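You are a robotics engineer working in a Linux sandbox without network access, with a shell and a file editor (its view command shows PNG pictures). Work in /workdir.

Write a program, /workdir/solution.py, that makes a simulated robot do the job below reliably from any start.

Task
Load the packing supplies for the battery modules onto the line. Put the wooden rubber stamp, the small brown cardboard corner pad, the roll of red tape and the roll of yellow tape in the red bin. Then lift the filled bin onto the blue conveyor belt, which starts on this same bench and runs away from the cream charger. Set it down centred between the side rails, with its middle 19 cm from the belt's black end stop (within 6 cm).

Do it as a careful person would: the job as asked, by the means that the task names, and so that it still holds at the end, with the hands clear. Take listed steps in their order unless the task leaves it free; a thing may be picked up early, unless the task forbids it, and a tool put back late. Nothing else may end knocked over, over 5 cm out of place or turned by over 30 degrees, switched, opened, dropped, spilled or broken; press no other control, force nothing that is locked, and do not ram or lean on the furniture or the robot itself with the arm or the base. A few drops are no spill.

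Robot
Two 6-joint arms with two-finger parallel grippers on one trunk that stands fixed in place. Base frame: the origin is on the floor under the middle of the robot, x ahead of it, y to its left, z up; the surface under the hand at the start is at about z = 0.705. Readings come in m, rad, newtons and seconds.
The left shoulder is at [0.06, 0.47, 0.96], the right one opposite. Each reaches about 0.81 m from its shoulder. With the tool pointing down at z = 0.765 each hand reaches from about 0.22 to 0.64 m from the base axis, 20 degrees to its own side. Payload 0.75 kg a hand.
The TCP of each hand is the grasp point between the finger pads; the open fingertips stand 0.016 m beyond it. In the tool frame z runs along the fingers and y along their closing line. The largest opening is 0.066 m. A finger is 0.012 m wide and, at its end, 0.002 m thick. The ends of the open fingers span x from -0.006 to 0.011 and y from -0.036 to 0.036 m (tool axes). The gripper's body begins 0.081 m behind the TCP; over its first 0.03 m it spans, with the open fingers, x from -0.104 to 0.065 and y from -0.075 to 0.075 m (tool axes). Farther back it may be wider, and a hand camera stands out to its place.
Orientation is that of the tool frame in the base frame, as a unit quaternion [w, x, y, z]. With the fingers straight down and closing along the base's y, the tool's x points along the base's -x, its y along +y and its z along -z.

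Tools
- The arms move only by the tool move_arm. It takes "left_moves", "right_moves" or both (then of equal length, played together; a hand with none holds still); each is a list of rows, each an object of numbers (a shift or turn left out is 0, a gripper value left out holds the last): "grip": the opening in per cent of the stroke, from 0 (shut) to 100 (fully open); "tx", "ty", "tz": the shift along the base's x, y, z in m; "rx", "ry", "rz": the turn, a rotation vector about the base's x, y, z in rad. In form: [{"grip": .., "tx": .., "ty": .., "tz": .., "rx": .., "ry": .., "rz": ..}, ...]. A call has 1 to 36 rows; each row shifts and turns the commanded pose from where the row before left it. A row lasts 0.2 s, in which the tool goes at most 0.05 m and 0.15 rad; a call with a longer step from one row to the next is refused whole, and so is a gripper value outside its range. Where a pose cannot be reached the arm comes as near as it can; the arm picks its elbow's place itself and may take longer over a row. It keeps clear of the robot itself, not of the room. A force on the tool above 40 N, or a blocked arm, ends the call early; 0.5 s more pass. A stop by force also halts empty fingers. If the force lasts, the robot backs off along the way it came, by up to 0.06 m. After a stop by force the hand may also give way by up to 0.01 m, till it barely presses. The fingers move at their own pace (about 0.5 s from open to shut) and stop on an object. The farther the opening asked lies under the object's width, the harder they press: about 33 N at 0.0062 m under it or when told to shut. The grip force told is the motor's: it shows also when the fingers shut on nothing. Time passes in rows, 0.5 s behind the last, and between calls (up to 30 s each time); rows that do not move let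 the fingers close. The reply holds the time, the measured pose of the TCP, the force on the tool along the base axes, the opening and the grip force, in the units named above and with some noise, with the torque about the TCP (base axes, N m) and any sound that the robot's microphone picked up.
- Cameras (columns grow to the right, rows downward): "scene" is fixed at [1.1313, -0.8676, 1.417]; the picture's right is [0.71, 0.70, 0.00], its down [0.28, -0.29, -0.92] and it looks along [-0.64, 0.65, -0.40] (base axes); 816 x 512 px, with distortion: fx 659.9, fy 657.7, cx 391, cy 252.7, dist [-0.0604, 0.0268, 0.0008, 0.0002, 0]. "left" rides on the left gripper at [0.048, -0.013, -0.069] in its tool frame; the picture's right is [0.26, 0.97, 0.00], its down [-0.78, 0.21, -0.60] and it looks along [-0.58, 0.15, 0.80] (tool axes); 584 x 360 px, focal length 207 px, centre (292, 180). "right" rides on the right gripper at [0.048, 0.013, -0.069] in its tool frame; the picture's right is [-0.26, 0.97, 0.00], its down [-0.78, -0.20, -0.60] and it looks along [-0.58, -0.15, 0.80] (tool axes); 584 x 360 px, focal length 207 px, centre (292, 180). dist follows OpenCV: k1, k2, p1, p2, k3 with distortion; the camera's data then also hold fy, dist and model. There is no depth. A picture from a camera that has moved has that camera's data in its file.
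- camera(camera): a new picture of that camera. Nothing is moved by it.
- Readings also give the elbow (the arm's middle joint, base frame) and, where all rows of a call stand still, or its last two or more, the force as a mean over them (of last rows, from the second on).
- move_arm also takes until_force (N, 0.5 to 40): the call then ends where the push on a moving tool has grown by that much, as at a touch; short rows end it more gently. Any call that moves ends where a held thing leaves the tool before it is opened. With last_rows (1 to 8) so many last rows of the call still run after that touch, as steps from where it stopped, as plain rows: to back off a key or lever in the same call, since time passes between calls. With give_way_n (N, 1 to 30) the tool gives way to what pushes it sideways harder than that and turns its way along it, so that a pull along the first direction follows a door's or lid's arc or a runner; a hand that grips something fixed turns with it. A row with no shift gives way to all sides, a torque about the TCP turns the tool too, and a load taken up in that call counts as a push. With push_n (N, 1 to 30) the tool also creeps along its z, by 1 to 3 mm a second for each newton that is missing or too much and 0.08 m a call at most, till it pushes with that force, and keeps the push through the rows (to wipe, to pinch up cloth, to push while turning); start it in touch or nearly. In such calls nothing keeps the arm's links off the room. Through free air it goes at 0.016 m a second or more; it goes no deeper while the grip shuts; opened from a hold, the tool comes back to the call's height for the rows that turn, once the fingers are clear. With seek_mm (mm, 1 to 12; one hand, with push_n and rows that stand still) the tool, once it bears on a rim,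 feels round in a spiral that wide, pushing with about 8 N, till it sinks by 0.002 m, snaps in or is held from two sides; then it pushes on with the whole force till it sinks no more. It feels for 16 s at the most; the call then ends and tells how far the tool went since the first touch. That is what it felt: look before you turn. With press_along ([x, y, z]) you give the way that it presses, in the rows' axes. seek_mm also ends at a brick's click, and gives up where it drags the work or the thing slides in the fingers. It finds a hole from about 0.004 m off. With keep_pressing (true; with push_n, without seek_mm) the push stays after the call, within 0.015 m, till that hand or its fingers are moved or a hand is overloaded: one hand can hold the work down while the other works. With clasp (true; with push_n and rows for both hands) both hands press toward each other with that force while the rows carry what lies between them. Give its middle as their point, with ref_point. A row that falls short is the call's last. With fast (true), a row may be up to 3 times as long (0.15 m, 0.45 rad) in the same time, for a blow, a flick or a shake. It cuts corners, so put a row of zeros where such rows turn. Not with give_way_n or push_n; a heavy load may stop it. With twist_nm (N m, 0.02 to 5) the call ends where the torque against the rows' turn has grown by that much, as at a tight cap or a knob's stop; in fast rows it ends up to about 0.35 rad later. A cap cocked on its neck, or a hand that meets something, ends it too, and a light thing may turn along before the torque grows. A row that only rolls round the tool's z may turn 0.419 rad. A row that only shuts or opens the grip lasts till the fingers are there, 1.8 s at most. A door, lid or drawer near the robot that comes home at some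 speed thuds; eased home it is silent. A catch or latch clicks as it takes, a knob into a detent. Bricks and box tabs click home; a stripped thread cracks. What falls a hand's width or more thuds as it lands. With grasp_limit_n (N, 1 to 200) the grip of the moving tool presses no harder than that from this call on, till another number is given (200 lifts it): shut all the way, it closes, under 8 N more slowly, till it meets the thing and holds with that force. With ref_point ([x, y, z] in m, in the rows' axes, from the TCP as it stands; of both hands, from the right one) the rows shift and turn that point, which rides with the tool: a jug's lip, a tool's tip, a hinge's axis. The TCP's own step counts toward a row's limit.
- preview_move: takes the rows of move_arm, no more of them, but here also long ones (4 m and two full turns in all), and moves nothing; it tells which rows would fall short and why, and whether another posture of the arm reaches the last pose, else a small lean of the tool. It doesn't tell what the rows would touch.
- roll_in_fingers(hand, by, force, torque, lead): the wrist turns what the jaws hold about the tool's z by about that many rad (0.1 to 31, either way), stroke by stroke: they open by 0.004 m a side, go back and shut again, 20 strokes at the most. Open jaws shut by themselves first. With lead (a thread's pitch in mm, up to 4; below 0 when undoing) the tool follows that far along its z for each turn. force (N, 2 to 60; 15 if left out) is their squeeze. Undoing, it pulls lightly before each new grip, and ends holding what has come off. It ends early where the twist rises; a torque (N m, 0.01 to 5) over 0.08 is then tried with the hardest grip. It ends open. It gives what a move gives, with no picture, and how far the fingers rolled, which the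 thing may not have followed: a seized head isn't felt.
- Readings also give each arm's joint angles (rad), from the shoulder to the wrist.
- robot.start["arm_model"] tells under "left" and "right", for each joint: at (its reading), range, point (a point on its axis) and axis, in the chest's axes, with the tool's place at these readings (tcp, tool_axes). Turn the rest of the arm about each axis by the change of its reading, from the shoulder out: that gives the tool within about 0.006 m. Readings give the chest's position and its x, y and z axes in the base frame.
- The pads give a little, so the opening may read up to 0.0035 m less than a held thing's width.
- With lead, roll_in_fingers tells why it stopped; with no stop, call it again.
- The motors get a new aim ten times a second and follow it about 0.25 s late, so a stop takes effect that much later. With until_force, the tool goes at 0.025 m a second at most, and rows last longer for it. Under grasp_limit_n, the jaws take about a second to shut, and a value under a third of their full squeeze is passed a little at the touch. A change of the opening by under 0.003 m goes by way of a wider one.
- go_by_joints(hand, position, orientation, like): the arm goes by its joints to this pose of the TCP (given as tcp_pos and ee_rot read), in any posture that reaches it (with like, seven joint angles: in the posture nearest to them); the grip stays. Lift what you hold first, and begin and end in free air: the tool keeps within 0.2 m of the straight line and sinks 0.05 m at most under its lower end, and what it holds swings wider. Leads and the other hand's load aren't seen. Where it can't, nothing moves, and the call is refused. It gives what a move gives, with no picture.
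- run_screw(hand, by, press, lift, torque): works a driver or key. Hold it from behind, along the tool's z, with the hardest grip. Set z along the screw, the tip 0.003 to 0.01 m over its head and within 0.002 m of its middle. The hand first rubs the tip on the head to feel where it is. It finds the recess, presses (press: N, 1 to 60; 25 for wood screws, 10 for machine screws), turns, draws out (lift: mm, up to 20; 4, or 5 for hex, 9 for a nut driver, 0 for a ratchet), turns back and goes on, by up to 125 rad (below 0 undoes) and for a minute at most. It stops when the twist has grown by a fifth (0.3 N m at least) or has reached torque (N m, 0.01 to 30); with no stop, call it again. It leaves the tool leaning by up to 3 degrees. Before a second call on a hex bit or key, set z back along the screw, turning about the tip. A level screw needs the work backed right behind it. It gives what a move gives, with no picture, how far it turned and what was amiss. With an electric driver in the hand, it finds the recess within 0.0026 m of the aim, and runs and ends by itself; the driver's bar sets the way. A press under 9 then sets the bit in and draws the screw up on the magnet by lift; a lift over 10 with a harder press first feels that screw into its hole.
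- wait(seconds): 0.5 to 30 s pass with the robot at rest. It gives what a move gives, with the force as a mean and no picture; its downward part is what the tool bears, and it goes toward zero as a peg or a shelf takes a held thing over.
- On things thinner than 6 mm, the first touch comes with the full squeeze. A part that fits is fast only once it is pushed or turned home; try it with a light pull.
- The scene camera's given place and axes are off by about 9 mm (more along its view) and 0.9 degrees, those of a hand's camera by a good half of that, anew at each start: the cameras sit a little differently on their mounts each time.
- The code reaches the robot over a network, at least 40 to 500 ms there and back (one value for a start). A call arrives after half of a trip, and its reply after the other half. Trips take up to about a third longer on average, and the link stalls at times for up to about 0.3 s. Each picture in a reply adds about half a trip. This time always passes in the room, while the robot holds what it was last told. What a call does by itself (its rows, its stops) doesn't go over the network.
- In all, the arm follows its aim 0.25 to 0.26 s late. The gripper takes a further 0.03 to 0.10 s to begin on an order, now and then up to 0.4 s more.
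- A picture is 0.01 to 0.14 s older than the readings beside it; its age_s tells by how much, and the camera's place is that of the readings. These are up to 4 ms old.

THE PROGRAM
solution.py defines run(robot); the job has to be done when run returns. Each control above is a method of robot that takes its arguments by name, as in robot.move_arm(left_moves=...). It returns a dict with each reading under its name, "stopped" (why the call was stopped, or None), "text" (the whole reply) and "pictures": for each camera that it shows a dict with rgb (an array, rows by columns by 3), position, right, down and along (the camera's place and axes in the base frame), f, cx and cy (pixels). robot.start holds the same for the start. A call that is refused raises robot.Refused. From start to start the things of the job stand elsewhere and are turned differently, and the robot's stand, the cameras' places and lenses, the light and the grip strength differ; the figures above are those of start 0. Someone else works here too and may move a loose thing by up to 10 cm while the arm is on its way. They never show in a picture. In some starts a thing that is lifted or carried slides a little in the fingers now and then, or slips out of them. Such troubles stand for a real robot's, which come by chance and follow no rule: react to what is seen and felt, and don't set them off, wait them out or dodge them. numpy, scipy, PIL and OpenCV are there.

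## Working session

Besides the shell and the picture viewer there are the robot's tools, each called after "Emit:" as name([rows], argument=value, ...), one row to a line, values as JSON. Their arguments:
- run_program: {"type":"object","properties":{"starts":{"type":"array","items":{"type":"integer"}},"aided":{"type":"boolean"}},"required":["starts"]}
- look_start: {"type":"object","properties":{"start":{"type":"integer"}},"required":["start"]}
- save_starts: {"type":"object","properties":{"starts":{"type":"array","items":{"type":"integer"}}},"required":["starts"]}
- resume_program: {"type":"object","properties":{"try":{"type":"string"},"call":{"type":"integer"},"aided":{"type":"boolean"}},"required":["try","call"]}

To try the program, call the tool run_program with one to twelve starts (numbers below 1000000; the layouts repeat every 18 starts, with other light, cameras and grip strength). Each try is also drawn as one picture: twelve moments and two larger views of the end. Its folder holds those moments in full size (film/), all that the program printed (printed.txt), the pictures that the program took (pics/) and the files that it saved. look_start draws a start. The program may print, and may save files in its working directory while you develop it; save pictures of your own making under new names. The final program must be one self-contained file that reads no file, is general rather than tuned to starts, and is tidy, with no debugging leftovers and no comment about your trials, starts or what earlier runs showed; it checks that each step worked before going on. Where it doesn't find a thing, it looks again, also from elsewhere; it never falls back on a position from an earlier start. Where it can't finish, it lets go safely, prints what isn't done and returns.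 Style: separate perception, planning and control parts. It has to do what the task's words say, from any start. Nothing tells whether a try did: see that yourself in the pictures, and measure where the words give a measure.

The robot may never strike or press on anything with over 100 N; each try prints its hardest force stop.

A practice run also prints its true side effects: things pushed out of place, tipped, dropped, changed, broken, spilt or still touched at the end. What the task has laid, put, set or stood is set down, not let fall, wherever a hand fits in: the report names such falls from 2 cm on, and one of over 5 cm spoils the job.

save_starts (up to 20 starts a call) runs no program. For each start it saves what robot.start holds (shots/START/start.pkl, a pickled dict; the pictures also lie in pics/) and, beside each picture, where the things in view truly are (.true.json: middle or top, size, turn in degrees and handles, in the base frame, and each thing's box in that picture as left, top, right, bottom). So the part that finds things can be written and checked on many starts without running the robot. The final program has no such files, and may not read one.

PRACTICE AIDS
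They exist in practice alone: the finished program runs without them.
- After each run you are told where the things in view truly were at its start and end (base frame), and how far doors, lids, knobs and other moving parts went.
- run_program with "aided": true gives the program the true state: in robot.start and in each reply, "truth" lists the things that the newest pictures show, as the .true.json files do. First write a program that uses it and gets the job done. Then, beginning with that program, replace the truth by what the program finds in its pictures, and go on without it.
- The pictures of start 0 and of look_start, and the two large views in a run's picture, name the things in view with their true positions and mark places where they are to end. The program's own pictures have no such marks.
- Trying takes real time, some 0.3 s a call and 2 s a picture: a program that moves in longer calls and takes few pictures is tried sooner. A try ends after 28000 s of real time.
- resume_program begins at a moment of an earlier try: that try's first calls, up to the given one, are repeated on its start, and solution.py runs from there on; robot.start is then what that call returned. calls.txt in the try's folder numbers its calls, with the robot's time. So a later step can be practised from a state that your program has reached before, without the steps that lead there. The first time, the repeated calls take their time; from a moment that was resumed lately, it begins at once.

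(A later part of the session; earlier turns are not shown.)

```bash
cd /workdir/dev; cat parts/c_perception*
```

```text
# ======================================================================================
# Perception
# ======================================================================================

def ramp(value, low, high):
    return np.clip((value - low) / (high - low), 0, 1)


def likeness(*differences):
    return 1 - np.minimum(1, np.sqrt(sum(difference ** 2 for difference in differences)))


# Cues run from 0 to 1. They are drawn from log(red / green), log(green / blue) and log(green / white).
CUES = {
    "red": lambda r, y, g: ramp(r - 0.5 * np.maximum(y, 0), 0.05, 0.6),
    "yellow": lambda r, y, g: ramp(y - np.maximum(r, 0), 0.05, 0.5),
    "blue": lambda r, y, g: ramp(-y, 0.05, 0.4),
    "card": lambda r, y, g: likeness((r - 0.21) / 0.2, (y - 0.21) / 0.2, np.maximum(0, g + 0.35) / 0.45),
    "wood": lambda r, y, g: likeness((r - 0.27) / 0.27, (y - 0.34) / 0.32),
    "pine": lambda r, y, g: ramp(r + y, 0.04, 0.12) * ramp(-abs(r - y), -0.3, -0.15),
    "board": lambda r, y, g: 0.7 * ramp(g + r, -0.9, 0.1) + 0.3 * likeness((r - 0.08) / 0.11, (y - 0.09) / 0.11),
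    "dark": lambda r, y, g: ramp(-g - np.maximum(0, np.maximum(r, -y)), 0.35, 1.35),
}

Edges = namedtuple("Edges", "points pixels normals gains cues")
Edges.__doc__ = "Outline points, their pixels and outward normals, the normal pixel shift for a shift of the point, their cues."


def subset(edges, index):
    return Edges(*(field[index] for field in edges))


def log_colour(rgb):
    return np.log(cv2.GaussianBlur(rgb.astype(np.float32), (0, 0), 0.8) + 10)


def white_of(pictures):
    """The log colour of the bright neutral surfaces in one camera's pictures."""
    colours = np.vstack([log_colour(picture["rgb"])[::3, ::3].reshape(-1, 3) for picture in pictures])
    colours = colours[colours[:, 1] > np.percentile(colours[:, 1], 90) - 0.5]
    tints, cast = colours - colours[:, 1:2], np.zeros(3)
    for tolerance in (0.2, 0.08, 0.05):
        neutral = abs(tints - cast).max(1) < tolerance
        cast = np.median(tints[neutral], axis=0)
    return cast + np.percentile(colours[neutral, 1], 70)


def stated_frame(picture):
    axes = np.transpose([picture["right"], picture["down"], picture["along"]])
    return pose(picture["position"], Rotation.from_matrix(axes).as_rotvec())


class View:
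    """One picture, seen through the present estimate of its camera's pose."""

    def __init__(self, picture, camera):
        self.camera = camera
        self.size = np.array(picture["rgb"].shape[1::-1])
        self.matrix = np.array([[picture["f"], 0, picture["cx"]], [0, picture.get("fy", picture["f"]), picture["cy"]], [0, 0, 1.0]])
        self.distortion = np.array(picture.get("dist", np.zeros(5)), float)
        logs = log_colour(picture["rgb"]) - camera.white
        red, green, blue = np.moveaxis(logs, -1, 0)
        self.colour = np.exp([red, green, blue])
        self.cues = np.array([cue(red - green, green - blue, green) for cue in CUES.values()], np.float32)

    @property
    def eye(self):
        return origin(self.camera.frame)

    def project(self, points):
        """Pixels of the points; those behind the camera land far outside the picture."""
        x, y, z = np.moveaxis((points - self.eye) @ self.camera.frame[:3, :3], -1, 0)
        x, y = np.where(z > 0.01, x, 10) / np.maximum(z, 0.01), y / np.maximum(z, 0.01)
        if self.distortion.any():
            k1, k2, p1, p2, k3 = self.distortion
            r2 = np.minimum(x * x + y * y, 1)
            scale = 1 + r2 * (k1 + r2 * (k2 + r2 * k3))
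            x, y = x * scale + 2 * p1 * x * y + p2 * (r2 + 2 * x * x), y * scale + p1 * (r2 + 2 * y * y) + 2 * p2 * x * y
        return np.stack([x, y], -1) * self.matrix.diagonal()[:2] + self.matrix[:2, 2] - 0.5

    def rays(self, pixels):
        plane = cv2.undistortPoints((pixels + 0.5).reshape(-1, 1, 2), self.matrix, self.distortion).reshape(-1, 2)
        return unit(np.c_[plane, np.ones(len(plane))]) @ self.camera.frame[:3, :3].T

    def holds(self, pixels, margin=1):
        u, v = pixels[..., 0], pixels[..., 1]
        return (u > margin) & (v > margin) & (u < self.size[0] - 1 - margin) & (v < self.size[1] - 1 - margin)

    def cue_at(self, cues, pixels):
        index = np.clip(pixels + 0.5, 0, self.size - 1).astype(int)
        return self.cues[cues, index[..., 1], index[..., 0]]

    def unhidden(self, points, things):
        rays, distance = unit(points - self.eye), norm(points - self.eye, axis=1)
        return np.all([thing.depth(self.eye, rays) > distance - 0.004 for thing in things] + [distance > 0], axis=0)

    def outline(self, thing, others=(), whole=False):
        """The thing's edges in the picture, and the share that they make of all that face the camera."""
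        shape, eye = thing.shape, (self.eye - origin(thing.frame)) @ thing.frame[:3, :3]
        facing = dot((eye - shape.creases[:, 0])[:, None], shape.creases[:, 2:])
        creases = shape.creases[facing[:, 0] * facing[:, 1] < 0]
        shown = dot(eye - shape.marks[:, 0], shape.marks[:, 2]) > 0
        rows = np.vstack([creases, shape.marks[shown]])
        painted = np.arange(len(rows)) >= len(creases)
        cues = np.array([list(CUES).index(cue) for cue in [shape.cue] * len(creases) + list(shape.mark_cues[shown])], int)
        across = unit(np.cross(rows[:, 0] - eye, rows[:, 1]))
        across *= np.sign(dot(across, rows[:, 3] + rows[:, 2] * ~painted[:, None]))[:, None]
        points = transform(thing.frame, rows[:, 0])
        tangents, across = rows[:, 1] @ thing.frame[:3, :3].T, across @ thing.frame[:3, :3].T

        rays, aside = unit(points - self.eye), across * 2.5 / self.matrix[0, 0]
        keep = self.unhidden(points, [thing]) & (painted | np.isinf(thing.depth(self.eye, unit(rays + aside), True)))
        total = max(1, keep.sum())
        pixels = self.project(points)
        keep &= whole | self.holds(pixels, 3)
        distance = norm(points - self.eye, axis=1)
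        for other in others:
            if other is not thing and keep.any():
                inner, outer = (other.depth(self.eye, unit(rays + side * aside)) for side in (-1.2, 1.2))
                keep &= self.unhidden(points, [other]) & (np.minimum(inner, outer) > distance - 0.015)
                if other.shape.cue == shape.cue:
                    keep &= painted | np.isinf(outer)

        normals = unit(self.project(points + 1e-4 * tangents) - pixels)[:, ::-1] * (1, -1)
        gains = dot(self.project(points + 1e-4 * across) - pixels, normals)[:, None] / 1e-4
        return subset(Edges(points, pixels, normals * np.sign(gains), across * abs(gains), cues), keep), keep.sum() / total

    def contrast(self, edges, moves, slack=0.0):
        """For each move of the edges, how well the cues fall across them, give or take slack metres."""
        if not len(edges.points):
            return np.zeros(len(moves))
        edges = subset(edges, slice(None, None, 1 + len(edges.points) // 120))
        pixels = self.project(transform(moves, edges.points))
        aside = edges.normals * np.clip(slack * norm(edges.gains, axis=1, keepdims=True), 2.0, 12.0)
        fall = self.cue_at(edges.cues, pixels - aside) - self.cue_at(edges.cues, pixels + aside)
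        return (np.clip(fall / 0.45, -0.4, 1) * self.holds(pixels, 3)).mean(-1)

    def match(self, edges, reach):
        """How far along its normal each edge point finds its colour edge, and whether it finds one."""
        offsets = np.arange(-reach - 2, reach + 2.01, 0.5)
        lines = edges.pixels[:, None] + offsets[:, None] * edges.normals[:, None]
        where, inside = [lines[..., 1], lines[..., 0]], self.holds(lines)
        cue = map_coordinates(self.cues, [edges.cues[:, None] + 0 * offsets, *where], order=1, mode="nearest")
        fall = (cue[:, :-6] - cue[:, 6:]) * inside[:, :-6] * inside[:, 6:]
        offsets = offsets[3:-3]
        best = np.argmax(np.minimum(fall, 0.5) * np.exp(-0.5 * (offsets / reach) ** 2) + 0.2 * fall, axis=1)
        found = (fall[np.arange(len(best)), best] > 0.12) & (best > 0) & (best < len(offsets) - 1)
        colour = np.array([map_coordinates(channel, where, order=1, mode="nearest") for channel in self.colour])
        steepness = ((colour[..., 2:-4] - colour[..., 4:-2]) ** 2).sum(0) * (abs(offsets - offsets[best, None]) <= 1.5)
        return dot(steepness, offsets) / np.maximum(steepness.sum(1), 1e-12), found

    def colouring(self, shape, frames, others=()):
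        """How well the picture has the shape's colours at each of the poses; hidden probes count a little."""
        scores = []
        for cue, probes in shape.probes.items():
            points = transform(frames, probes)
            pixels = self.project(points)
            shown = self.holds(pixels) & self.unhidden(points.reshape(-1, 3), others).reshape(points.shape[:-1])
            scores.append(np.where(shown, self.cue_at(list(CUES).index(cue), pixels), 0.3).mean(-1))
        return np.min(scores, axis=0)

    def evidence(self, thing, others):
        """The share of the thing's outline that is in sight, and the share of that which the picture bears out."""
        edges, shown = self.outline(thing, others)
        return (shown, self.match(edges, 3)[1].mean()) if len(edges.points) >= 8 else (0.0, 0.0)


class Estimator:
    """An error-state Kalman filter over blocks of six corrections each. A block takes its correction by nudge()."""

    def __init__(self, blocks):
        self.slots = {block: slice(6 * i, 6 * i + 6) for i, block in enumerate(blocks)}
        self.covariance = np.diag(np.concatenate(list(blocks.values())) ** 2)
        self.pending = np.zeros(len(self.covariance))

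    def fade(self, block, keep, sigma):
        """Keep a share of what is known about the block, and add new uncertainty."""
        slot = self.slots[block]
        self.covariance[slot] *= keep
        self.covariance[:, slot] *= keep
        self.covariance[slot, slot] += np.diag(np.square(sigma))
        self.pending[slot] *= keep

    def shift(self, change):
        self.pending += change
        for block, slot in self.slots.items():
            block.nudge(change[slot])

    def spread(self, jacobians):
        """A matrix over all blocks from the matrices of some."""
        full = np.zeros((len(next(iter(jacobians.values()))), len(self.pending)))
        for block, jacobian in jacobians.items():
            if block in self.slots:
                full[:, self.slots[block]] = jacobian
        return full

    def uncertainty(self, camera):
        jacobian = self.spread(camera.jacobians())
        return np.sqrt(np.diag(jacobian @ self.covariance @ jacobian.T))

    def explain(self, camera, twist):
        """Make the likeliest change that moves the camera by the twist."""
        jacobian = self.spread(camera.jacobians())
        self.shift(self.covariance @ jacobian.T @ np.linalg.solve(jacobian @ self.covariance @ jacobian.T, twist))

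    def fit(self, view, things, others, reaches, commit=True):
        """Draw the camera and the things onto the picture's edges, searching ever fewer pixels away."""
        prior = information = inv(self.covariance)
        for reach in reaches:
            rows, offsets, weights = [], [], []
            by_camera = self.spread(view.camera.jacobians())
            for thing in things:
                edges = view.outline(thing, others)[0]
                if len(edges.points) >= 8:
                    offset, found = view.match(edges, reach)
                    edges = subset(edges, found)
                    own, camera = (np.hstack([np.cross(edges.points - pivot, edges.gains), edges.gains])
                                   for pivot in (origin(thing.frame), view.eye))
                    rows.append(self.spread({thing: own}) - camera @ by_camera)
                    offsets.append(offset[found])
                    weights.append(np.full(found.sum(), min(1.0, 30 / len(found))))
            if not rows:
                break
            rows, offsets, weights = np.vstack(rows), np.concatenate(offsets), np.concatenate(weights)
            change = np.zeros(len(self.pending))
            for _ in range(5):
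                trust = weights / (1 + ((offsets - rows @ change) / (0.4 * reach)) ** 2) ** 2
                information = rows.T @ (rows * trust[:, None]) + prior
                change = np.linalg.solve(information, rows.T @ (trust * offsets) - prior @ self.pending)
            self.shift(change)
        if commit:
            self.covariance = inv((information + information.T) / 2)
            self.pending[:] = 0


def sigmas(tilt, yaw, across, height):
    """Uncertainties of a twist, from degrees and millimetres."""
    return np.array([tilt * DEG, tilt * DEG, yaw * DEG, across / 1000, across / 1000, height / 1000])


class FixedCamera:
    def __init__(self, frame, white):
        self.frame, self.white = frame, white

    def nudge(self, twist):
        self.frame = nudged(self.frame, twist)

    def jacobians(self):
        return {self: np.eye(6)}


class JointError:
    """What the true joint angles have more than their readings."""

    def __init__(self):
        self.angles = np.zeros(6)

    def nudge(self, change):
        self.angles = self.angles + change


class Hand:
    """Where a gripper and its camera truly are, and what the gripper holds."""
    BIAS_SIGMA = np.array([1.2, 1.2, 1.2, 3.5, 3.5, 3.5]) * DEG
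    DRIFT_SIGMA = np.array([0.3, 0.35, 0.35, 0.6, 0.6, 0.6]) * DEG

    def __init__(self, side, start):
        self.side, self.sign = side, 1 if side == "left" else -1
        self.chain = Chain(start["arm_model"][side], start["chest position"])
        self.bias, self.drift = JointError(), JointError()
        self.white = self.held = self.hold = self.taken_from = None
        self._solved = None, None
        self.read(start)
        self.angles_at_look = self.angles
        self.mount = inv(self.tool) @ stated_frame(start["pictures"][side])

    def read(self, reading):
        self.angles = np.array(reading[self.side + "_joint angles"])[Chain.JOINTS]
        self.opening = reading[self.side + "_width"]

    @property
    def error(self):
        return self.bias.angles + self.drift.angles

    @property
    def feels_load(self):
        """Whether the opening is what it should be with the held thing between the fingers."""
        least, most = self.held.shape.handle.widths
        return least < self.opening < most

    def _kinematics(self):
        angles = self.angles + self.error
        if not np.array_equal(angles, self._solved[0]):
            self._solved = angles, self.chain.forward(angles)
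        return self._solved[1]

    @property
    def tool(self):
        return self._kinematics()[0]

    @property
    def frame(self):
        return self.tool @ self.mount

    def jacobians(self):
        jacobian = self._kinematics()[1].copy()
        jacobian[3:] += np.cross(jacobian[:3].T, origin(self.frame) - origin(self.tool)).T
        return {self.bias: jacobian, self.drift: jacobian}

    def parts(self):
        """The gripper and the arm, as things that may stand in a camera's way."""
        shoulder, elbow, _, wrist = self._kinematics()[2][1:5]
        block = box(*[(-0.04, 0.04)] * 3)
        links = Shape(bulk=[np.vstack([a + block, b + block]) for a, b in ((shoulder, elbow), (elbow, wrist))])
        return [Thing("gripper", gripper_shape(self.sign, round(self.opening, 3)), frame=self.tool), Thing("arm", links, frame=np.eye(4))]

    def calibrate(self, pictures):
        """Find the camera's colour cast, and its place on the gripper from the open fingers in its pictures."""
        self.white = white_of(pictures)
        camera = FixedCamera(self.mount, self.white)
        view = View(dict(pictures[0], rgb=np.max([picture["rgb"] for picture in pictures], axis=0)), camera)
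        fingers = Thing("fingertips", fingertip_shape(), frame=np.eye(4))
        estimator = Estimator({camera: sigmas(0.3, 0.3, 4, 4)})
        shifts = combinations(*[steps(0.0135, 0.0015)] * 3)
        best = shifts[np.argmax(view.contrast(view.outline(fingers)[0], pose(-shifts), 0.001))]
        estimator.shift(np.r_[0, 0, 0, best])
        estimator.fit(view, [fingers], [], (6, 4, 3, 2))
        self.mount = camera.frame


class World:
    """All that is known about the room, kept up to date from pictures."""
    NEWLY_FOUND = sigmas(0.1, 10, 50, 1)
    SET_DOWN = sigmas(0.5, 8, 8, 1)
    IN_HAND = sigmas(5, 3, 6, 8)

    def __init__(self, start):
        self.hands = {side: Hand(side, start) for side in ("left", "right")}
        picture = start["pictures"]["scene"]
        self.scene = FixedCamera(stated_frame(picture), white_of([picture]))
        self.pallet = Thing("pallet", PALLET, loose=False)
        self.conveyor = Thing("conveyor", CONVEYOR, loose=False)
        self.charger = Thing("charger", CHARGER, loose=False)
        self.bin = Thing("red bin", BIN)
        self.supplies = [Thing("rubber stamp", STAMP, STAMP_LYING), Thing("corner pad", PAD),
                         Thing("red tape", tape_shape("red")), Thing("yellow tape", tape_shape("yellow"))]
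        self.things = [self.bin, self.pallet, self.conveyor, self.charger, *self.supplies]
        self.doubt()

    def doubt(self):
        """Keep the estimates, but trust them no more than at the start."""
        blocks = {self.scene: sigmas(0.9, 0.9, 12, 12), **{thing: self.NEWLY_FOUND for thing in self.things}}
        for hand in self.hands.values():
            blocks.update({hand.bias: hand.BIAS_SIGMA, hand.drift: hand.DRIFT_SIGMA})
        self.estimator = Estimator(blocks)

    # ---- What is where

    def placed(self, *leave_out):
        return [thing for thing in self.things if thing.frame is not None and thing not in leave_out]

    def is_in_bin(self, thing):
        if thing.frame is None or self.bin.frame is None or thing is self.bin:
            return False
        x, y, z = origin(inv(self.bin.frame) @ thing.frame)
        return abs(x) < BIN_X and abs(y) < BIN_Y and -0.01 < z < BIN_FRONT

    @property
    def bin_is_full(self):
        return all(self.is_in_bin(item) for item in self.supplies)

    def riding_on(self, thing):
        """The thing and all that goes where it goes."""
        return [thing] + [item for item in self.supplies if thing is self.bin and self.is_in_bin(item)]

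    def floor_at(self, xy, thing):
        """The height at which the thing would rest with its middle at each xy."""
        floor = np.full(np.shape(xy)[:-1], BENCH_Z + PALLET_HEIGHT * (self.pallet.frame is None))
        for other in self.placed(*self.riding_on(thing)):
            if not other.loose or (thing in self.supplies and not other.missing and (other is self.bin or other.shape.is_flat)):
                piece = other.pieces()[-1 if other is self.bin else other.shape.body_count * (other is self.charger)]
                floor = np.where(footprint_distance(piece, xy) < 0, np.maximum(floor, piece[:, 2].max()), floor)
        return floor if thing.loose else np.full_like(floor, BENCH_Z)

    def move(self, thing, frame):
        riders = self.riding_on(thing)[1:]
        for rider in riders:
            rider.frame = frame @ inv(thing.frame) @ rider.frame
        thing.frame = frame

    def read(self, reading):
        for hand in self.hands.values():
            hand.read(reading)
            if hand.held:
                self.move(hand.held, hand.tool @ hand.hold)

    def take(self, hand, thing):
        hand.held, hand.hold, hand.taken_from = thing, inv(hand.tool) @ thing.frame, thing.frame

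    def let_go(self, hand):
        """The held thing comes to rest on what lies under it."""
        thing, hand.held = hand.held, None
        position = origin(thing.frame)
        self.move(thing, level_pose((*position[:2], self.floor_at(position[:2], thing)), heading(thing.frame)))
        for rider in self.riding_on(thing):
            self.estimator.fade(rider, 0, self.SET_DOWN)

    # ---- Pictures

    def digest(self, picture, camera, focus=None):
        """Bring the camera and the things into line with a picture; the focus is searched for with more care."""
        view = View(picture, camera)
        carried = [rider for hand in self.hands.values() if hand.held for rider in self.riding_on(hand.held)]
        self._age(camera)
        landmarks = [thing for thing in self.placed(focus, *carried, *self.supplies) if not thing.missing]
        if landmarks and camera is not self.scene:
            self._aim(view, landmarks)
        self.estimator.fit(view, landmarks, self._screens(), (9, 6, 4), commit=False)
        for thing in self.things:
            if thing in self.supplies and self.pallet.frame is None:
                break
            thing.seen = thing is focus if thing in carried else self._track(view, thing, thing is focus)
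            if thing.seen and thing not in landmarks and thing not in self.supplies:
                self.estimator.fit(view, [t for t in self.things if t is thing or t in landmarks], self._screens(), (9, 6), commit=False)
        self.estimator.fit(view, [thing for thing in self.things if thing.seen], self._screens(), (5, 3, 2, 2))
        return view

    def digest_carried_bin(self, picture, hand):
        """Measure how the bin hangs in the hand. Its wall stays between the fingers; a poor fit changes nothing."""
        before = {thing: inv(self.bin.frame) @ thing.frame for thing in self.riding_on(self.bin)}
        self._age(self.scene)
        edges = View(picture, self.scene).outline(self.bin, self._screens())[0]
        slips = combinations(steps(30 * DEG, 3 * DEG), steps(9 * DEG, 3 * DEG), steps(0.02, 0.01))
        moves = raised(turned_about(origin(hand.tool), slips[:, :2] @ self.bin.frame[:3, :2].T), slips[:, 2])
        scores = View(picture, self.scene).contrast(edges, moves, 0.005) - norm(slips * (0.5, 0.8, 5), axis=1)
        self.bin.frame = moves[scores.argmax()] @ self.bin.frame
        self.estimator.fade(self.bin, 0, self.IN_HAND)
        if self.digest(picture, self.scene, self.bin).evidence(self.bin, self._screens())[1] > 0.55:
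            hold = inv(hand.tool) @ self.bin.frame
            across = origin(inv(hold))[0]
            hand.hold = hold @ pose((across - np.copysign(BIN_WALL_X, across)) * X)
        for thing, place in before.items():
            thing.frame = hand.tool @ hand.hold @ place

    def _screens(self):
        return [thing for thing in self.placed() if not thing.missing] + self._robot

    def _age(self, camera):
        """Let what is known grow a little stale, and the hand's error change with its posture."""
        self._robot = [part for hand in self.hands.values() for part in hand.parts()]
        for thing in self.placed():
            self.estimator.fade(thing, 1, sigmas(0.02, 0.7, 1.2, 0.1) if thing.loose else sigmas(0.005, 0.03, 0.2, 0.02))
        if camera is not self.scene:
            keep = np.exp(-norm(camera.angles - camera.angles_at_look) - 0.02)
            self.estimator.fade(camera.drift, keep, np.sqrt(1 - keep ** 2) * camera.DRIFT_SIGMA)
            camera.drift.angles, camera.angles_at_look = keep * camera.drift.angles, camera.angles

    def _aim(self, view, landmarks):
        """While the camera's direction is poorly known, try out turns of it."""
        span = 3 * self.estimator.uncertainty(view.camera)[:3].max()
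        if span > 3.5 * DEG:
            turns = combinations(*[steps(min(span, 9 * DEG), DEG)] * 3)
            moves = turned_about(view.eye, -turns)
            outlines = [view.outline(thing, self._screens())[0] for thing in landmarks]
            score = sum(view.contrast(edges, moves, 0.006) * np.sqrt(len(edges.points)) for edges in outlines)
            self.estimator.explain(view.camera, np.r_[turns[np.argmax(score - norm(turns, axis=1))], 0, 0, 0])

    def _track(self, view, thing, wanted):
        """Find the thing near its last place, else anywhere in the picture; tell whether it is seen.

        What has been seen in the bin is looked for only there, and is not missed: shade and other things may hide it.
        """
        shown, packed = 0.0, self.is_in_bin(thing) and not thing.missing
        if thing.frame is not None:
            shown, agreed = view.evidence(thing, self._screens())
            if not thing.missing and not wanted and (shown < 0.4 or agreed > 0.5):
                return shown > 0.1 and agreed > 0.5
            trial = self._search(view, thing, thing.shape, thing.frame, 0.024, 24 * DEG if thing.loose else 0, self._screens())[1]
            in_sight, agreed = view.evidence(trial, self._screens_for(thing))
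            if in_sight > (0.5 if thing.missing else 0.15) and agreed > 0.6 and not thing.is_ruled_out_at(trial.frame):
                twist, last = twist_between(thing.frame, trial.frame), thing.frame
                self.move(thing, trial.frame)
                thing.frame, thing.missing = last, False
                self.estimator.fade(thing, 1, abs(twist) / 2)
                self.estimator.shift(self.estimator.spread({thing: twist[None]})[0])
                return True
        trial = self._detect(view, thing)
        if trial and (self.is_in_bin(trial) or not packed):
            thing.shape, thing.missing = trial.shape, False
            self.move(thing, trial.frame)
            self.estimator.fade(thing, 0, self.NEWLY_FOUND)
            return True
        thing.missing |= shown > 0.5 and thing.loose and not packed
        return False

    def _screens_for(self, thing):
        return [other for other in self._screens() if other is not thing]

    def _detect(self, view, thing):
        """The best place for the thing in the whole picture, if any is good enough."""
        screens, best, best_score = self._screens_for(thing), None, 0.22
        yaw = 0.0 if thing.frame is None else heading(thing.frame)
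        for shape in thing.forms:
            radius = 0.028 if thing in self.supplies else 0.09
            for seed in self._seeds(view, thing, shape, radius, screens):
                spread = np.pi / shape.symmetry if thing.loose else 10 * DEG
                score, trial = self._search(view, thing, shape, level_pose(seed, yaw), radius, spread)
                if score > 0.15 and not thing.is_ruled_out_at(trial.frame):
                    shown, agreed = view.evidence(trial, screens)
                    score = view.contrast(view.outline(trial, screens)[0], np.eye(4)[None])[0] * np.sqrt(shown)
                    colouring = view.colouring(shape, trial.frame, screens)
                    score *= np.sqrt(colouring)
                    if score > best_score and colouring > 0.42 and agreed > 0.65 and shown * agreed > shape.proof:
                        best, best_score = trial, score
        return best

    def _seeds(self, view, thing, shape, spacing, screens):
        """Places, a spacing apart, where the picture has the colour that the shape would have there."""
        xy = combinations(*(np.arange(*limits, 0.008) for limits in WORK_AREA))
        places = np.c_[xy, self.floor_at(xy, thing)]
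        score = view.colouring(shape, pose(places))
        places, seeds = places[np.argsort(-score)[:(score > 0.4).sum()]], []
        if thing in self.supplies:
            places = places[view.unhidden(places + shape.height * Z, screens)]
        while len(places) and len(seeds) < 60:
            seeds.append(places[0])
            places = places[norm(places - places[0], axis=1) > spacing]
        return seeds

    def _search(self, view, thing, shape, frame, radius, spread, screens=()):
        """Slide and turn the shape on its floor, in ever finer steps, to where its outline fits best.

        Of yaws that fit alike, the one that a known thing last had wins.
        """
        cell, loyalty = min(radius / 6, 0.01), 0.04 * (thing.frame is not None)
        screens = [other for other in screens if other is not thing]
        for _ in range(3):
            shifts = combinations(steps(radius, cell), steps(radius, cell), [0])
            shifts = shifts[norm(shifts, axis=1) < radius * 1.05]
            angle = 1.4 * cell / shape.radius
            best = -np.inf, frame
            for yaw in sorted(steps(spread + angle / 2, angle), key=abs) if shape.symmetry < 24 else [0]:
                turned = turned_about(origin(frame), yaw * Z) @ frame
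                edges = view.outline(Thing(thing.name, shape, frame=turned), screens, whole=not screens)[0]
                scores = view.contrast(edges, pose(shifts), 0.7 * cell) - 0.3 * norm(shifts, axis=1) - loyalty * abs(yaw)
                if scores.max() > best[0]:
                    best = scores.max(), pose(shifts[scores.argmax()]) @ turned
            frame, radius, spread, cell = best[1], 1.2 * cell, 0.7 * angle, cell / 2.5
            if best[0] < 0.15:
                break
        return best[0], Thing(thing.name, shape, frame=frame)
```

```bash
cd /workdir/dev; cat parts/d_planning*
```

```text
# ======================================================================================
# Planning
# ======================================================================================

YAW_COUNT = 24
YAWS = np.arange(YAW_COUNT) * 2 * np.pi / YAW_COUNT
HANDOVER_COST, SLIDE_COST = 3.0, 3.0
WANTED_GAP = 0.014
TRAVEL_GAP = 0.025

# How far ahead of the robot the bin is best filled, and where each supply goes best in it: along the base's x and y from its middle.
LOADING_X = 0.49
PACKING = {"rubber stamp": (-0.105, -0.045), "corner pad": (0.055, 0.0), "red tape": (-0.075, 0.04), "yellow tape": (-0.02, -0.03)}

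Plan = namedtuple("Plan", "hand grip cost shift", defaults=(None,))
Plan.__doc__ = "Which hand takes a thing, the tool's pose in the thing's frame, the cost, and how far the thing is slid if it is."


def tool_pose(settings):
    """Tool poses from x, y, z, yaw, sideways lean, and tilt about the closing line."""
    settings = np.asarray(settings, float)
    turn = Rotation.from_euler("ZXY", settings[..., 3:].reshape(-1, 3)).as_rotvec()
    return pose(settings[..., :3], turn.reshape(settings[..., 3:].shape)) @ FINGERS_DOWN


def posture(hand, tools):
    """The wrist's distance from the shoulder, its bend, the forearm's roll and the tool's spin."""
    pointing, closing = tools[..., :3, 2], tools[..., :3, 1]
    reach = origin(tools) - WRIST_LENGTH * pointing - hand.chain.shoulder
    distance, sideways = norm(reach, axis=-1), unit(np.cross(Z, reach))
    stretch = np.minimum(distance / ARM_LENGTH, 1)[..., None]
    forearm = unit(reach) * stretch + np.cross(sideways, unit(reach)) * np.sqrt(1 - stretch ** 2)
    hinge = unit(np.cross(forearm, pointing))
    bend, roll = np.arccos(np.clip([dot(forearm, pointing), dot(hinge, sideways)], -1, 1))
    return distance, bend, roll, np.arctan2(dot(np.cross(closing, hinge), pointing), dot(hinge, closing))


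def settings_of(hand, tool):
    """The inverse of tool_pose, with the yaw counted the way that the wrist can turn."""
    yaw, lean, tilt = Rotation.from_matrix((tool @ FINGERS_DOWN)[:3, :3]).as_euler("ZXY")
    reach = origin(tool) - hand.chain.shoulder
    rough_yaw = np.arctan2(reach[1], reach[0]) + posture(hand, tool)[3]
    return np.r_[origin(tool), rough_yaw + wrap(yaw - rough_yaw), lean, tilt]


def excess(value, start, scale):
    """A cost that begins at start, is 1 a scale farther, and has no end beyond one scale and a half."""
    over = np.maximum((value - start) / scale, 0)
    return np.where(over > 1.5, np.inf, over ** 2)


def strain(hand, tools, with_spin=True):
    """How near the arm is to its limits."""
    distance, bend, roll, spin = posture(hand, tools)
    cost = (excess(distance, 0.545, 0.02) + excess(bend, 27 * DEG, -10 * DEG) + excess(bend, 105 * DEG, 10 * DEG)
            + excess(roll, 60 * DEG, 25 * DEG))
    return cost + excess(abs(spin), 140 * DEG, 15 * DEG) + 0.05 * spin ** 2 if with_spin else cost


def within_reach(hand, tools):
    """The poses, tilted about the TCP by the least that lets the arm reach them."""
    tilts = np.array(sorted(steps(40 * DEG, DEG), key=abs))
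    position = origin(tools)[:, None]
    tilted = turned_about(position, unit(np.cross(Z, position - hand.chain.shoulder)) * tilts[:, None]) @ tools[:, None]
    return tilted[np.arange(len(tools)), np.isfinite(strain(hand, tilted, with_spin=False)).argmax(1)]


def detour(hand, tools):
    """A small cost that settles near ties in favour of the pose that the hand is at."""
    turn = norm(tools[..., :3, :3] - hand.tool[:3, :3], axis=(-2, -1))
    return np.minimum(0.5, turn + 10 * norm((origin(tools) - origin(hand.tool))[..., :2], axis=-1))


def crowding(gap, wanted=WANTED_GAP):
    return 4 * excess(gap, wanted, -(wanted + 0.0025) / 1.5)


class Room:
    """The free distance from any point to what stands about. Each piece counts from its top down to the bench."""
    LOW, HIGH, CELL, CAP = np.array([0.1, -0.72, BENCH_Z]), np.array([0.95, 0.82, 0.96]), 0.003, 0.04

    def __init__(self, world, *leave_out):
        axes = [np.arange(low, high, self.CELL) for low, high in zip(self.LOW, self.HIGH)]
        self.field = np.empty([len(axis) for axis in axes], np.float16)
        self.field[:] = np.minimum(axes[2] - BENCH_Z, self.CAP)
        for piece in [ROBOT_BASE] + [piece for thing in world.placed(*leave_out) for piece in thing.pieces()]:
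            low, high = (np.clip((bound - self.LOW) / self.CELL, 0, None).astype(int)
                         for bound in (piece.min(0) - self.CAP, piece.max(0) + self.CAP + self.CELL))
            part = slice(low[0], high[0]), slice(low[1], high[1]), slice(0, high[2])
            xs, ys, zs = (axis[cut] for axis, cut in zip(axes, part))
            beside = footprint_distance(piece, np.stack(np.meshgrid(xs, ys, indexing="ij"), -1))[..., None]
            above = zs - piece[:, 2].max()
            self.field[part] = np.minimum(self.field[part], np.where(above > 0, np.hypot(np.maximum(beside, 0), above), beside))

    def clearance(self, frames, points, floor=-np.inf):
        """The least free distance of the points at each of the frames; a floor under them does not count."""
        floor = np.broadcast_to(floor, frames.shape[:-2]).reshape(-1, 1)
        flat, gaps = frames.reshape(-1, 4, 4), [np.empty(0)]
        for i in range(0, len(flat), 2000):
            moved = transform(flat[i:i + 2000], points)
            moved[..., 2] = np.maximum(moved[..., 2], floor[i:i + 2000] + WANTED_GAP)
            cells = ((moved - self.LOW) / self.CELL + 0.5).astype(int)
            gaps.append(self.field.ravel()[np.ravel_multi_index(np.moveaxis(cells, -1, 0), self.field.shape, mode="clip")].min(1))
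        return np.concatenate(gaps).reshape(frames.shape[:-2])


def handling(hand, room, frames, grips, opening):
    """The cost of having the open hand at each grip on a thing that stands at each of the frames."""
    skin, costs = gripper_shape(hand.sign, opening).skin, [np.empty((0, len(grips)))]
    flat = frames.reshape(-1, 4, 4)
    for i in range(0, len(flat), 200):
        tools = flat[i:i + 200, None] @ grips
        cost = strain(hand, tools)
        able = np.isfinite(cost)
        cost[able] += crowding(room.clearance(tools[able], skin, flat[i + able.nonzero()[0], 2, 3]))
        costs.append(cost)
    return np.vstack(costs).reshape(frames.shape[:-2] + (len(grips),))


# ---- The supplies

def grips_on(shape):
    """The tool poses, in a supply's frame, at which it may be taken, and how awkward each is."""
    handle = shape.handle
    point, yaw, lean, tilt, shift = combinations(
        range(len(handle.points)), handle.yaws, steps(handle.max_lean, 8 * DEG), steps(40 * DEG, 10 * DEG), steps(handle.slack, 0.003)).T
    points = np.array(handle.points)[point.astype(int)]
    lift = np.outer(0.35 * handle.opening * abs(np.sin(lean)), Z)
    grips = tool_pose(np.c_[points + lift, yaw, lean, tilt]) @ pose(np.outer(shift, Y) - (PAD_MIDDLE_X, 0, FINGER_REACH - handle.depth))
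    return grips, (tilt / (30 * DEG)) ** 2 + (lean / (9 * DEG)) ** 2 + (shift / 0.004) ** 2 + (points[:, 0] / 0.025) ** 2


def slots_in_bin(world, item):
    """Places for the item in the bin's frame, on its floor or on a flat thing in it, and how unwelcome each is."""
    piles = [origin(inv(world.bin.frame) @ other.frame) + other.shape.height * Z for other in world.riding_on(world.bin)[1:]
             if other is not item and other.shape.is_flat]
    places = np.vstack([combinations(steps(0.06, 0.012), steps(0.12, 0.012), [BIN_FLOOR]), *piles])
    offsets = places @ world.bin.frame[:2, :3].T
    unwelcome = norm(offsets - PACKING[item.name], axis=1) / 0.03 + 6 * (places[:, 2] > 2 * BIN_FLOOR)
    for other in world.supplies:
        if other is not item and not world.is_in_bin(other):
            overlap = item.shape.radius + other.shape.radius - norm(offsets - PACKING[other.name], axis=1)
            unwelcome += np.maximum(overlap, 0) / 0.02
    return places, unwelcome


def handover_spots(world):
    """Places on the pallet's boards, in its frame, that both hands may reach."""
    places = combinations(np.add.outer(np.mean(PALLET_BOARDS, axis=1), steps(0.03, 0.015)).ravel(), steps(0.16, 0.02), [PALLET_HEIGHT])
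    positions = transform(world.pallet.frame, places)
    usable = footprint_distance(np.vstack(world.bin.pieces()), positions) > 0.03
    for hand in world.hands.values():
        usable &= norm((positions - hand.chain.shoulder)[:, :2], axis=1) < 0.71
    return places[usable]


class Transfer:
    """The ways of bringing one supply into the bin: directly, or by a spot where the other hand takes it over."""

    def __init__(self, world, item):
        self.world, self.item, shape = world, item, item.shape
        slots, unwelcome = slots_in_bin(world, item)
        self.slots, self.spots = (level_pose(places[:, None], YAWS) for places in (slots, handover_spots(world)))
        self.grips, awkwardness = grips_on(shape)
        room = Room(world, item)
        setting = {hand: self._setting_costs(hand, room, self.grips) for hand in world.hands.values()}
        onward = np.full(self.spots.shape[:2], np.inf)
        for costs in setting.values():
            finish = awkwardness + (costs[:len(slots)] + unwelcome[:, None, None]).min((0, 1))
            onward = np.minimum(onward, (costs[len(slots):] + finish).min(-1))
        onward = np.tile(onward.reshape(-1, shape.symmetry, YAW_COUNT // shape.symmetry).min(1), shape.symmetry)
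        self.rest_costs = np.vstack([np.outer(unwelcome, np.ones(YAW_COUNT)), onward + HANDOVER_COST])
        self.grip_costs = {hand: awkwardness + (costs + self.rest_costs[..., None]).min((0, 1)) for hand, costs in setting.items()}

    def _rests(self):
        return np.vstack([self.world.bin.frame @ self.slots, self.world.pallet.frame @ self.spots])

    def _setting_costs(self, hand, room, grips):
        """The cost of setting the item down, by place, yaw and grip."""
        rests, shape = self._rests(), self.item.shape
        crowded = crowding(room.clearance(rests, shape.skin, rests[..., 2, 3]))
        costs, fits = np.repeat(crowded[..., None], len(grips), -1), np.isfinite(crowded)
        costs[fits] += handling(hand, room, rests[fits], grips, shape.handle.opening)
        return costs

    def _taking_costs(self, hand, room, frames):
        """All grips on the item, and the cost of each with the item at each of the frames."""
        shape = self.item.shape
        grips = (level_pose((0, 0, 0), YAWS[::YAW_COUNT // shape.symmetry])[:, None] @ self.grips).reshape(-1, 4, 4)
        return grips, handling(hand, room, frames, grips, shape.handle.opening) + np.tile(self.grip_costs[hand], shape.symmetry)

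    def pick(self):
        """The best hand and grip for the item as it stands now."""
        room, plans = Room(self.world, self.item), []
        for hand in self.grip_costs:
            grips, costs = self._taking_costs(hand, room, self.item.frame)
            costs += detour(hand, self.item.frame @ grips)
            plans.append(Plan(hand, grips[costs.argmin()], costs.min()))
        return min(plans, key=lambda plan: plan.cost)

    def slide(self):
        """The best way of sliding the item, under the shut fingertips, to where the fingers fit round it."""
        world, item, room = self.world, self.item, Room(self.world, self.item)
        shifts = combinations(steps(0.24, 0.02), steps(0.08, 0.01), [0])
        ways = pose(np.linspace(0, shifts, 17, axis=1)) @ item.frame
        gaps = room.clearance(ways, item.shape.skin, item.frame[2, 3])
        usable = ((gaps >= np.minimum(gaps[:, :1], 0.003)) & (abs(world.floor_at(origin(ways)[..., :2], item) - item.frame[2, 3]) < 0.008)).all(1)
        usable &= (norm(shifts, axis=1) > 0.015) & (ways[:, -1, 0, 3] - item.shape.radius > world.charger.frame[0, 3] + BENCH_EDGE_X)
        shifts, ways = shifts[usable], ways[usable]
        gains = np.min([self._taking_costs(hand, room, ways[:, -1])[1].min(1) for hand in self.grip_costs], axis=0)
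        settings = combinations([0], [0], [item.shape.height], YAWS, [0], steps(30 * DEG, 10 * DEG))
        presses, plans = tool_pose(settings) @ pose((-PAD_MIDDLE_X, 0, -FINGER_REACH)), [Plan(None, None, np.inf)]
        for best in np.argsort(gains + norm(shifts, axis=1) / 0.05)[:20]:
            for hand in self.grip_costs:
                costs = handling(hand, room, ways[best], presses, 0.0).max(0) + (settings[:, 5] / (20 * DEG)) ** 2
                costs += SLIDE_COST + gains[best] + norm(shifts[best]) / 0.05 + detour(hand, item.frame @ presses)
                plans.append(Plan(hand, presses[costs.argmin()], costs.min(), shifts[best]))
        return min(plans, key=lambda plan: plan.cost)

    def place(self, hand):
        """The best pose for setting down the item as the hand holds it now, and its cost."""
        rests, grip = self._rests(), inv(hand.hold)
        costs = self._setting_costs(hand, Room(self.world, self.item), grip[None])[..., 0] + self.rest_costs + detour(hand, rests @ grip)
        return rests.reshape(-1, 4, 4)[costs.argmin()], costs.min()


# ---- Ways through the air

def between(*stations, pace=0.02):
    """Rows of settings from station to station, at most a pace apart in place and four paces in angle."""
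    legs = [np.linspace(a, b, 2 + int(max(norm(b[:3] - a[:3]), norm(b[3:] - a[3:]) / 4) / pace))[1:] for a, b in zip(stations, stations[1:])]
    return np.vstack(legs)


def straight_way(hand, goal, pace):
    return within_reach(hand, tool_pose(between(settings_of(hand, hand.tool), settings_of(hand, goal), pace=pace)))


def way_over(world, hand, goal):
    """Up, across at the least height that is clear for the hand and its load, and down to the goal."""
    room, skin = Room(world, *world.riding_on(hand.held)), gripper_shape(hand.sign, FULL_OPENING).skin
    if hand.held:
        skin = np.vstack([skin, transform(hand.hold, hand.held.shape.skin)])
    start, end = settings_of(hand, hand.tool), settings_of(hand, goal)
    for height in min(start[2], end[2]) + np.arange(0, 0.35, 0.01):
        first, last = (np.r_[station[:2], max(height, station[2]), station[3:]] for station in (start, end))
        if room.clearance(within_reach(hand, tool_pose(between(first, first, last, pace=0.01))), skin).min() > TRAVEL_GAP:
            break
    return within_reach(hand, tool_pose(between(start, first, last, end)))


def viewpoints(world, thing):
    """Hands and tool poses to look for a thing from: over its last place first, then all over the bench."""
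    places = combinations((0.36, 0.52), steps(0.42, 0.21), [1.0])
    if thing.frame is not None:
        last = np.r_[origin(thing.frame)[:2], 1.0]
        places = np.vstack([last, places[np.argsort(norm(places - last, axis=1))]])
    for turn in (0, np.pi / 2):
        for place in places:
            hand = min(world.hands.values(), key=lambda hand: norm(place - hand.chain.shoulder))
            reach = place - hand.chain.shoulder
            position = hand.chain.shoulder + reach * np.clip(norm(reach), 0.33, 0.52) / norm(reach)
            yield hand, tool_pose([*position, np.arctan2(reach[1], reach[0]) + turn * hand.sign, 0, 0])


# ---- The bin

def bin_goals(world):
    """Where the bin is to stand next: on the pallet while it is filled, then on the belt. Either end may lead."""
    if world.bin_is_full:
        return world.conveyor.frame @ level_pose(BELT_HEIGHT * Z, np.array([0, np.pi]))
    toward_robot = np.clip(world.pallet.frame[0, 3] - LOADING_X, 0.075, 0.135)
    return world.pallet.frame @ level_pose((-toward_robot, 0.115, PALLET_HEIGHT), np.array([-np.pi, np.pi]) / 2)


def bin_is_at_goal(world):
    """Whether the bin stands at one of its goals; on the belt it has to be closer across than along."""
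    slack = (0.015, 0.025) if world.bin_is_full else (0.025, 0.025)
    errors = [twist_between(goal, world.bin.frame) for goal in bin_goals(world)]
    return any((abs(error[3:5]) < slack).all() and abs(error[2]) < 10 * DEG for error in errors)


def bin_grips():
    """Grips on the long walls. They lean outward, as the wall gives way under the load by that much."""
    side, flip, offset, tilt = combinations((-1, 1), (-1, 1), steps(0.02, 0.02), steps(21 * DEG, 7 * DEG)).T
    position = np.c_[side * BIN_WALL_X, offset, np.full(len(side), BIN_HEIGHT - BIN_GRIP_DEPTH)]
    return tool_pose(np.c_[position, flip * np.pi / 2, side * flip * BIN_SAG, tilt]), (tilt / (18 * DEG)) ** 2 + (offset / 0.02) ** 2


def plan_carry(world, hand, grips, grip_costs):
    """The best of the grips for bringing the bin to one of its goals, the bin's poses on the way, and the cost."""
    room = Room(world, *world.riding_on(world.bin))
    position = origin(world.bin.frame)
    start, floor = np.r_[position, heading(world.bin.frame)], world.floor_at(position[:2], world.bin)
    aside_x, aside_y, turned, lift = combinations(steps(0.12, 0.03), steps(0.16, 0.04), (0, 0.5, 0.8, 1), (0.025, 0.04, 0.07, 0.11)).T
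    options = []
    for goal in bin_goals(world):
        end = np.r_[origin(goal), start[3] + wrap(heading(goal) - start[3])]
        stations = np.tile([start, (start + end) / 2, end], (len(lift), 1, 1))
        stations[:, 1] += np.c_[aside_x, aside_y, 0 * lift, (turned - 0.5) * (end[3] - start[3])]
        stations[..., 2] = max(floor, end[2]) + lift[:, None]
        samples = np.vstack([np.linspace(stations[:, i], stations[:, i + 1], 12) for i in (0, 1)])
        crowded = crowding(room.clearance(level_pose(samples[..., :3], samples[..., 3]), BIN.skin), TRAVEL_GAP)
        length = norm(np.diff(stations * (1, 1, 1, 0.1), axis=1), axis=-1).sum(1)
        costs = (crowded.max(0) + crowded.mean(0) + lift / 0.025 + length / 0.1)[:, None] + grip_costs
        costs += handling(hand, room, goal, grips, BIN.handle.opening)
        for station in stations.swapaxes(0, 1):
            costs += strain(hand, level_pose(station[:, :3], station[:, 3])[:, None] @ grips) / 2
        for way, grip in zip(*np.unravel_index(np.argsort(costs, axis=None)[:min(400, np.isfinite(costs).sum())], costs.shape)):
            rows = between(start, *stations[way], end, pace=0.012)
            frames = level_pose(rows[:, :3], rows[:, 3])
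            if np.isfinite(strain(hand, frames @ grips[grip])).all():
                options.append((grips[grip], frames, costs[way, grip]))
                break
    return min(options, key=lambda option: option[2], default=(None, None, np.inf))


def plan_bin_grip(world):
    grips, awkwardness = bin_grips()
    room, plans = Room(world, world.bin), []
    for hand in world.hands.values():
        costs = awkwardness + handling(hand, room, world.bin.frame, grips, BIN.handle.opening) + detour(hand, world.bin.frame @ grips)
        able = np.isfinite(costs)
        grip, _, cost = plan_carry(world, hand, grips[able], costs[able])
        plans.append(Plan(hand, grip, cost))
    return min(plans, key=lambda plan: plan.cost)
```

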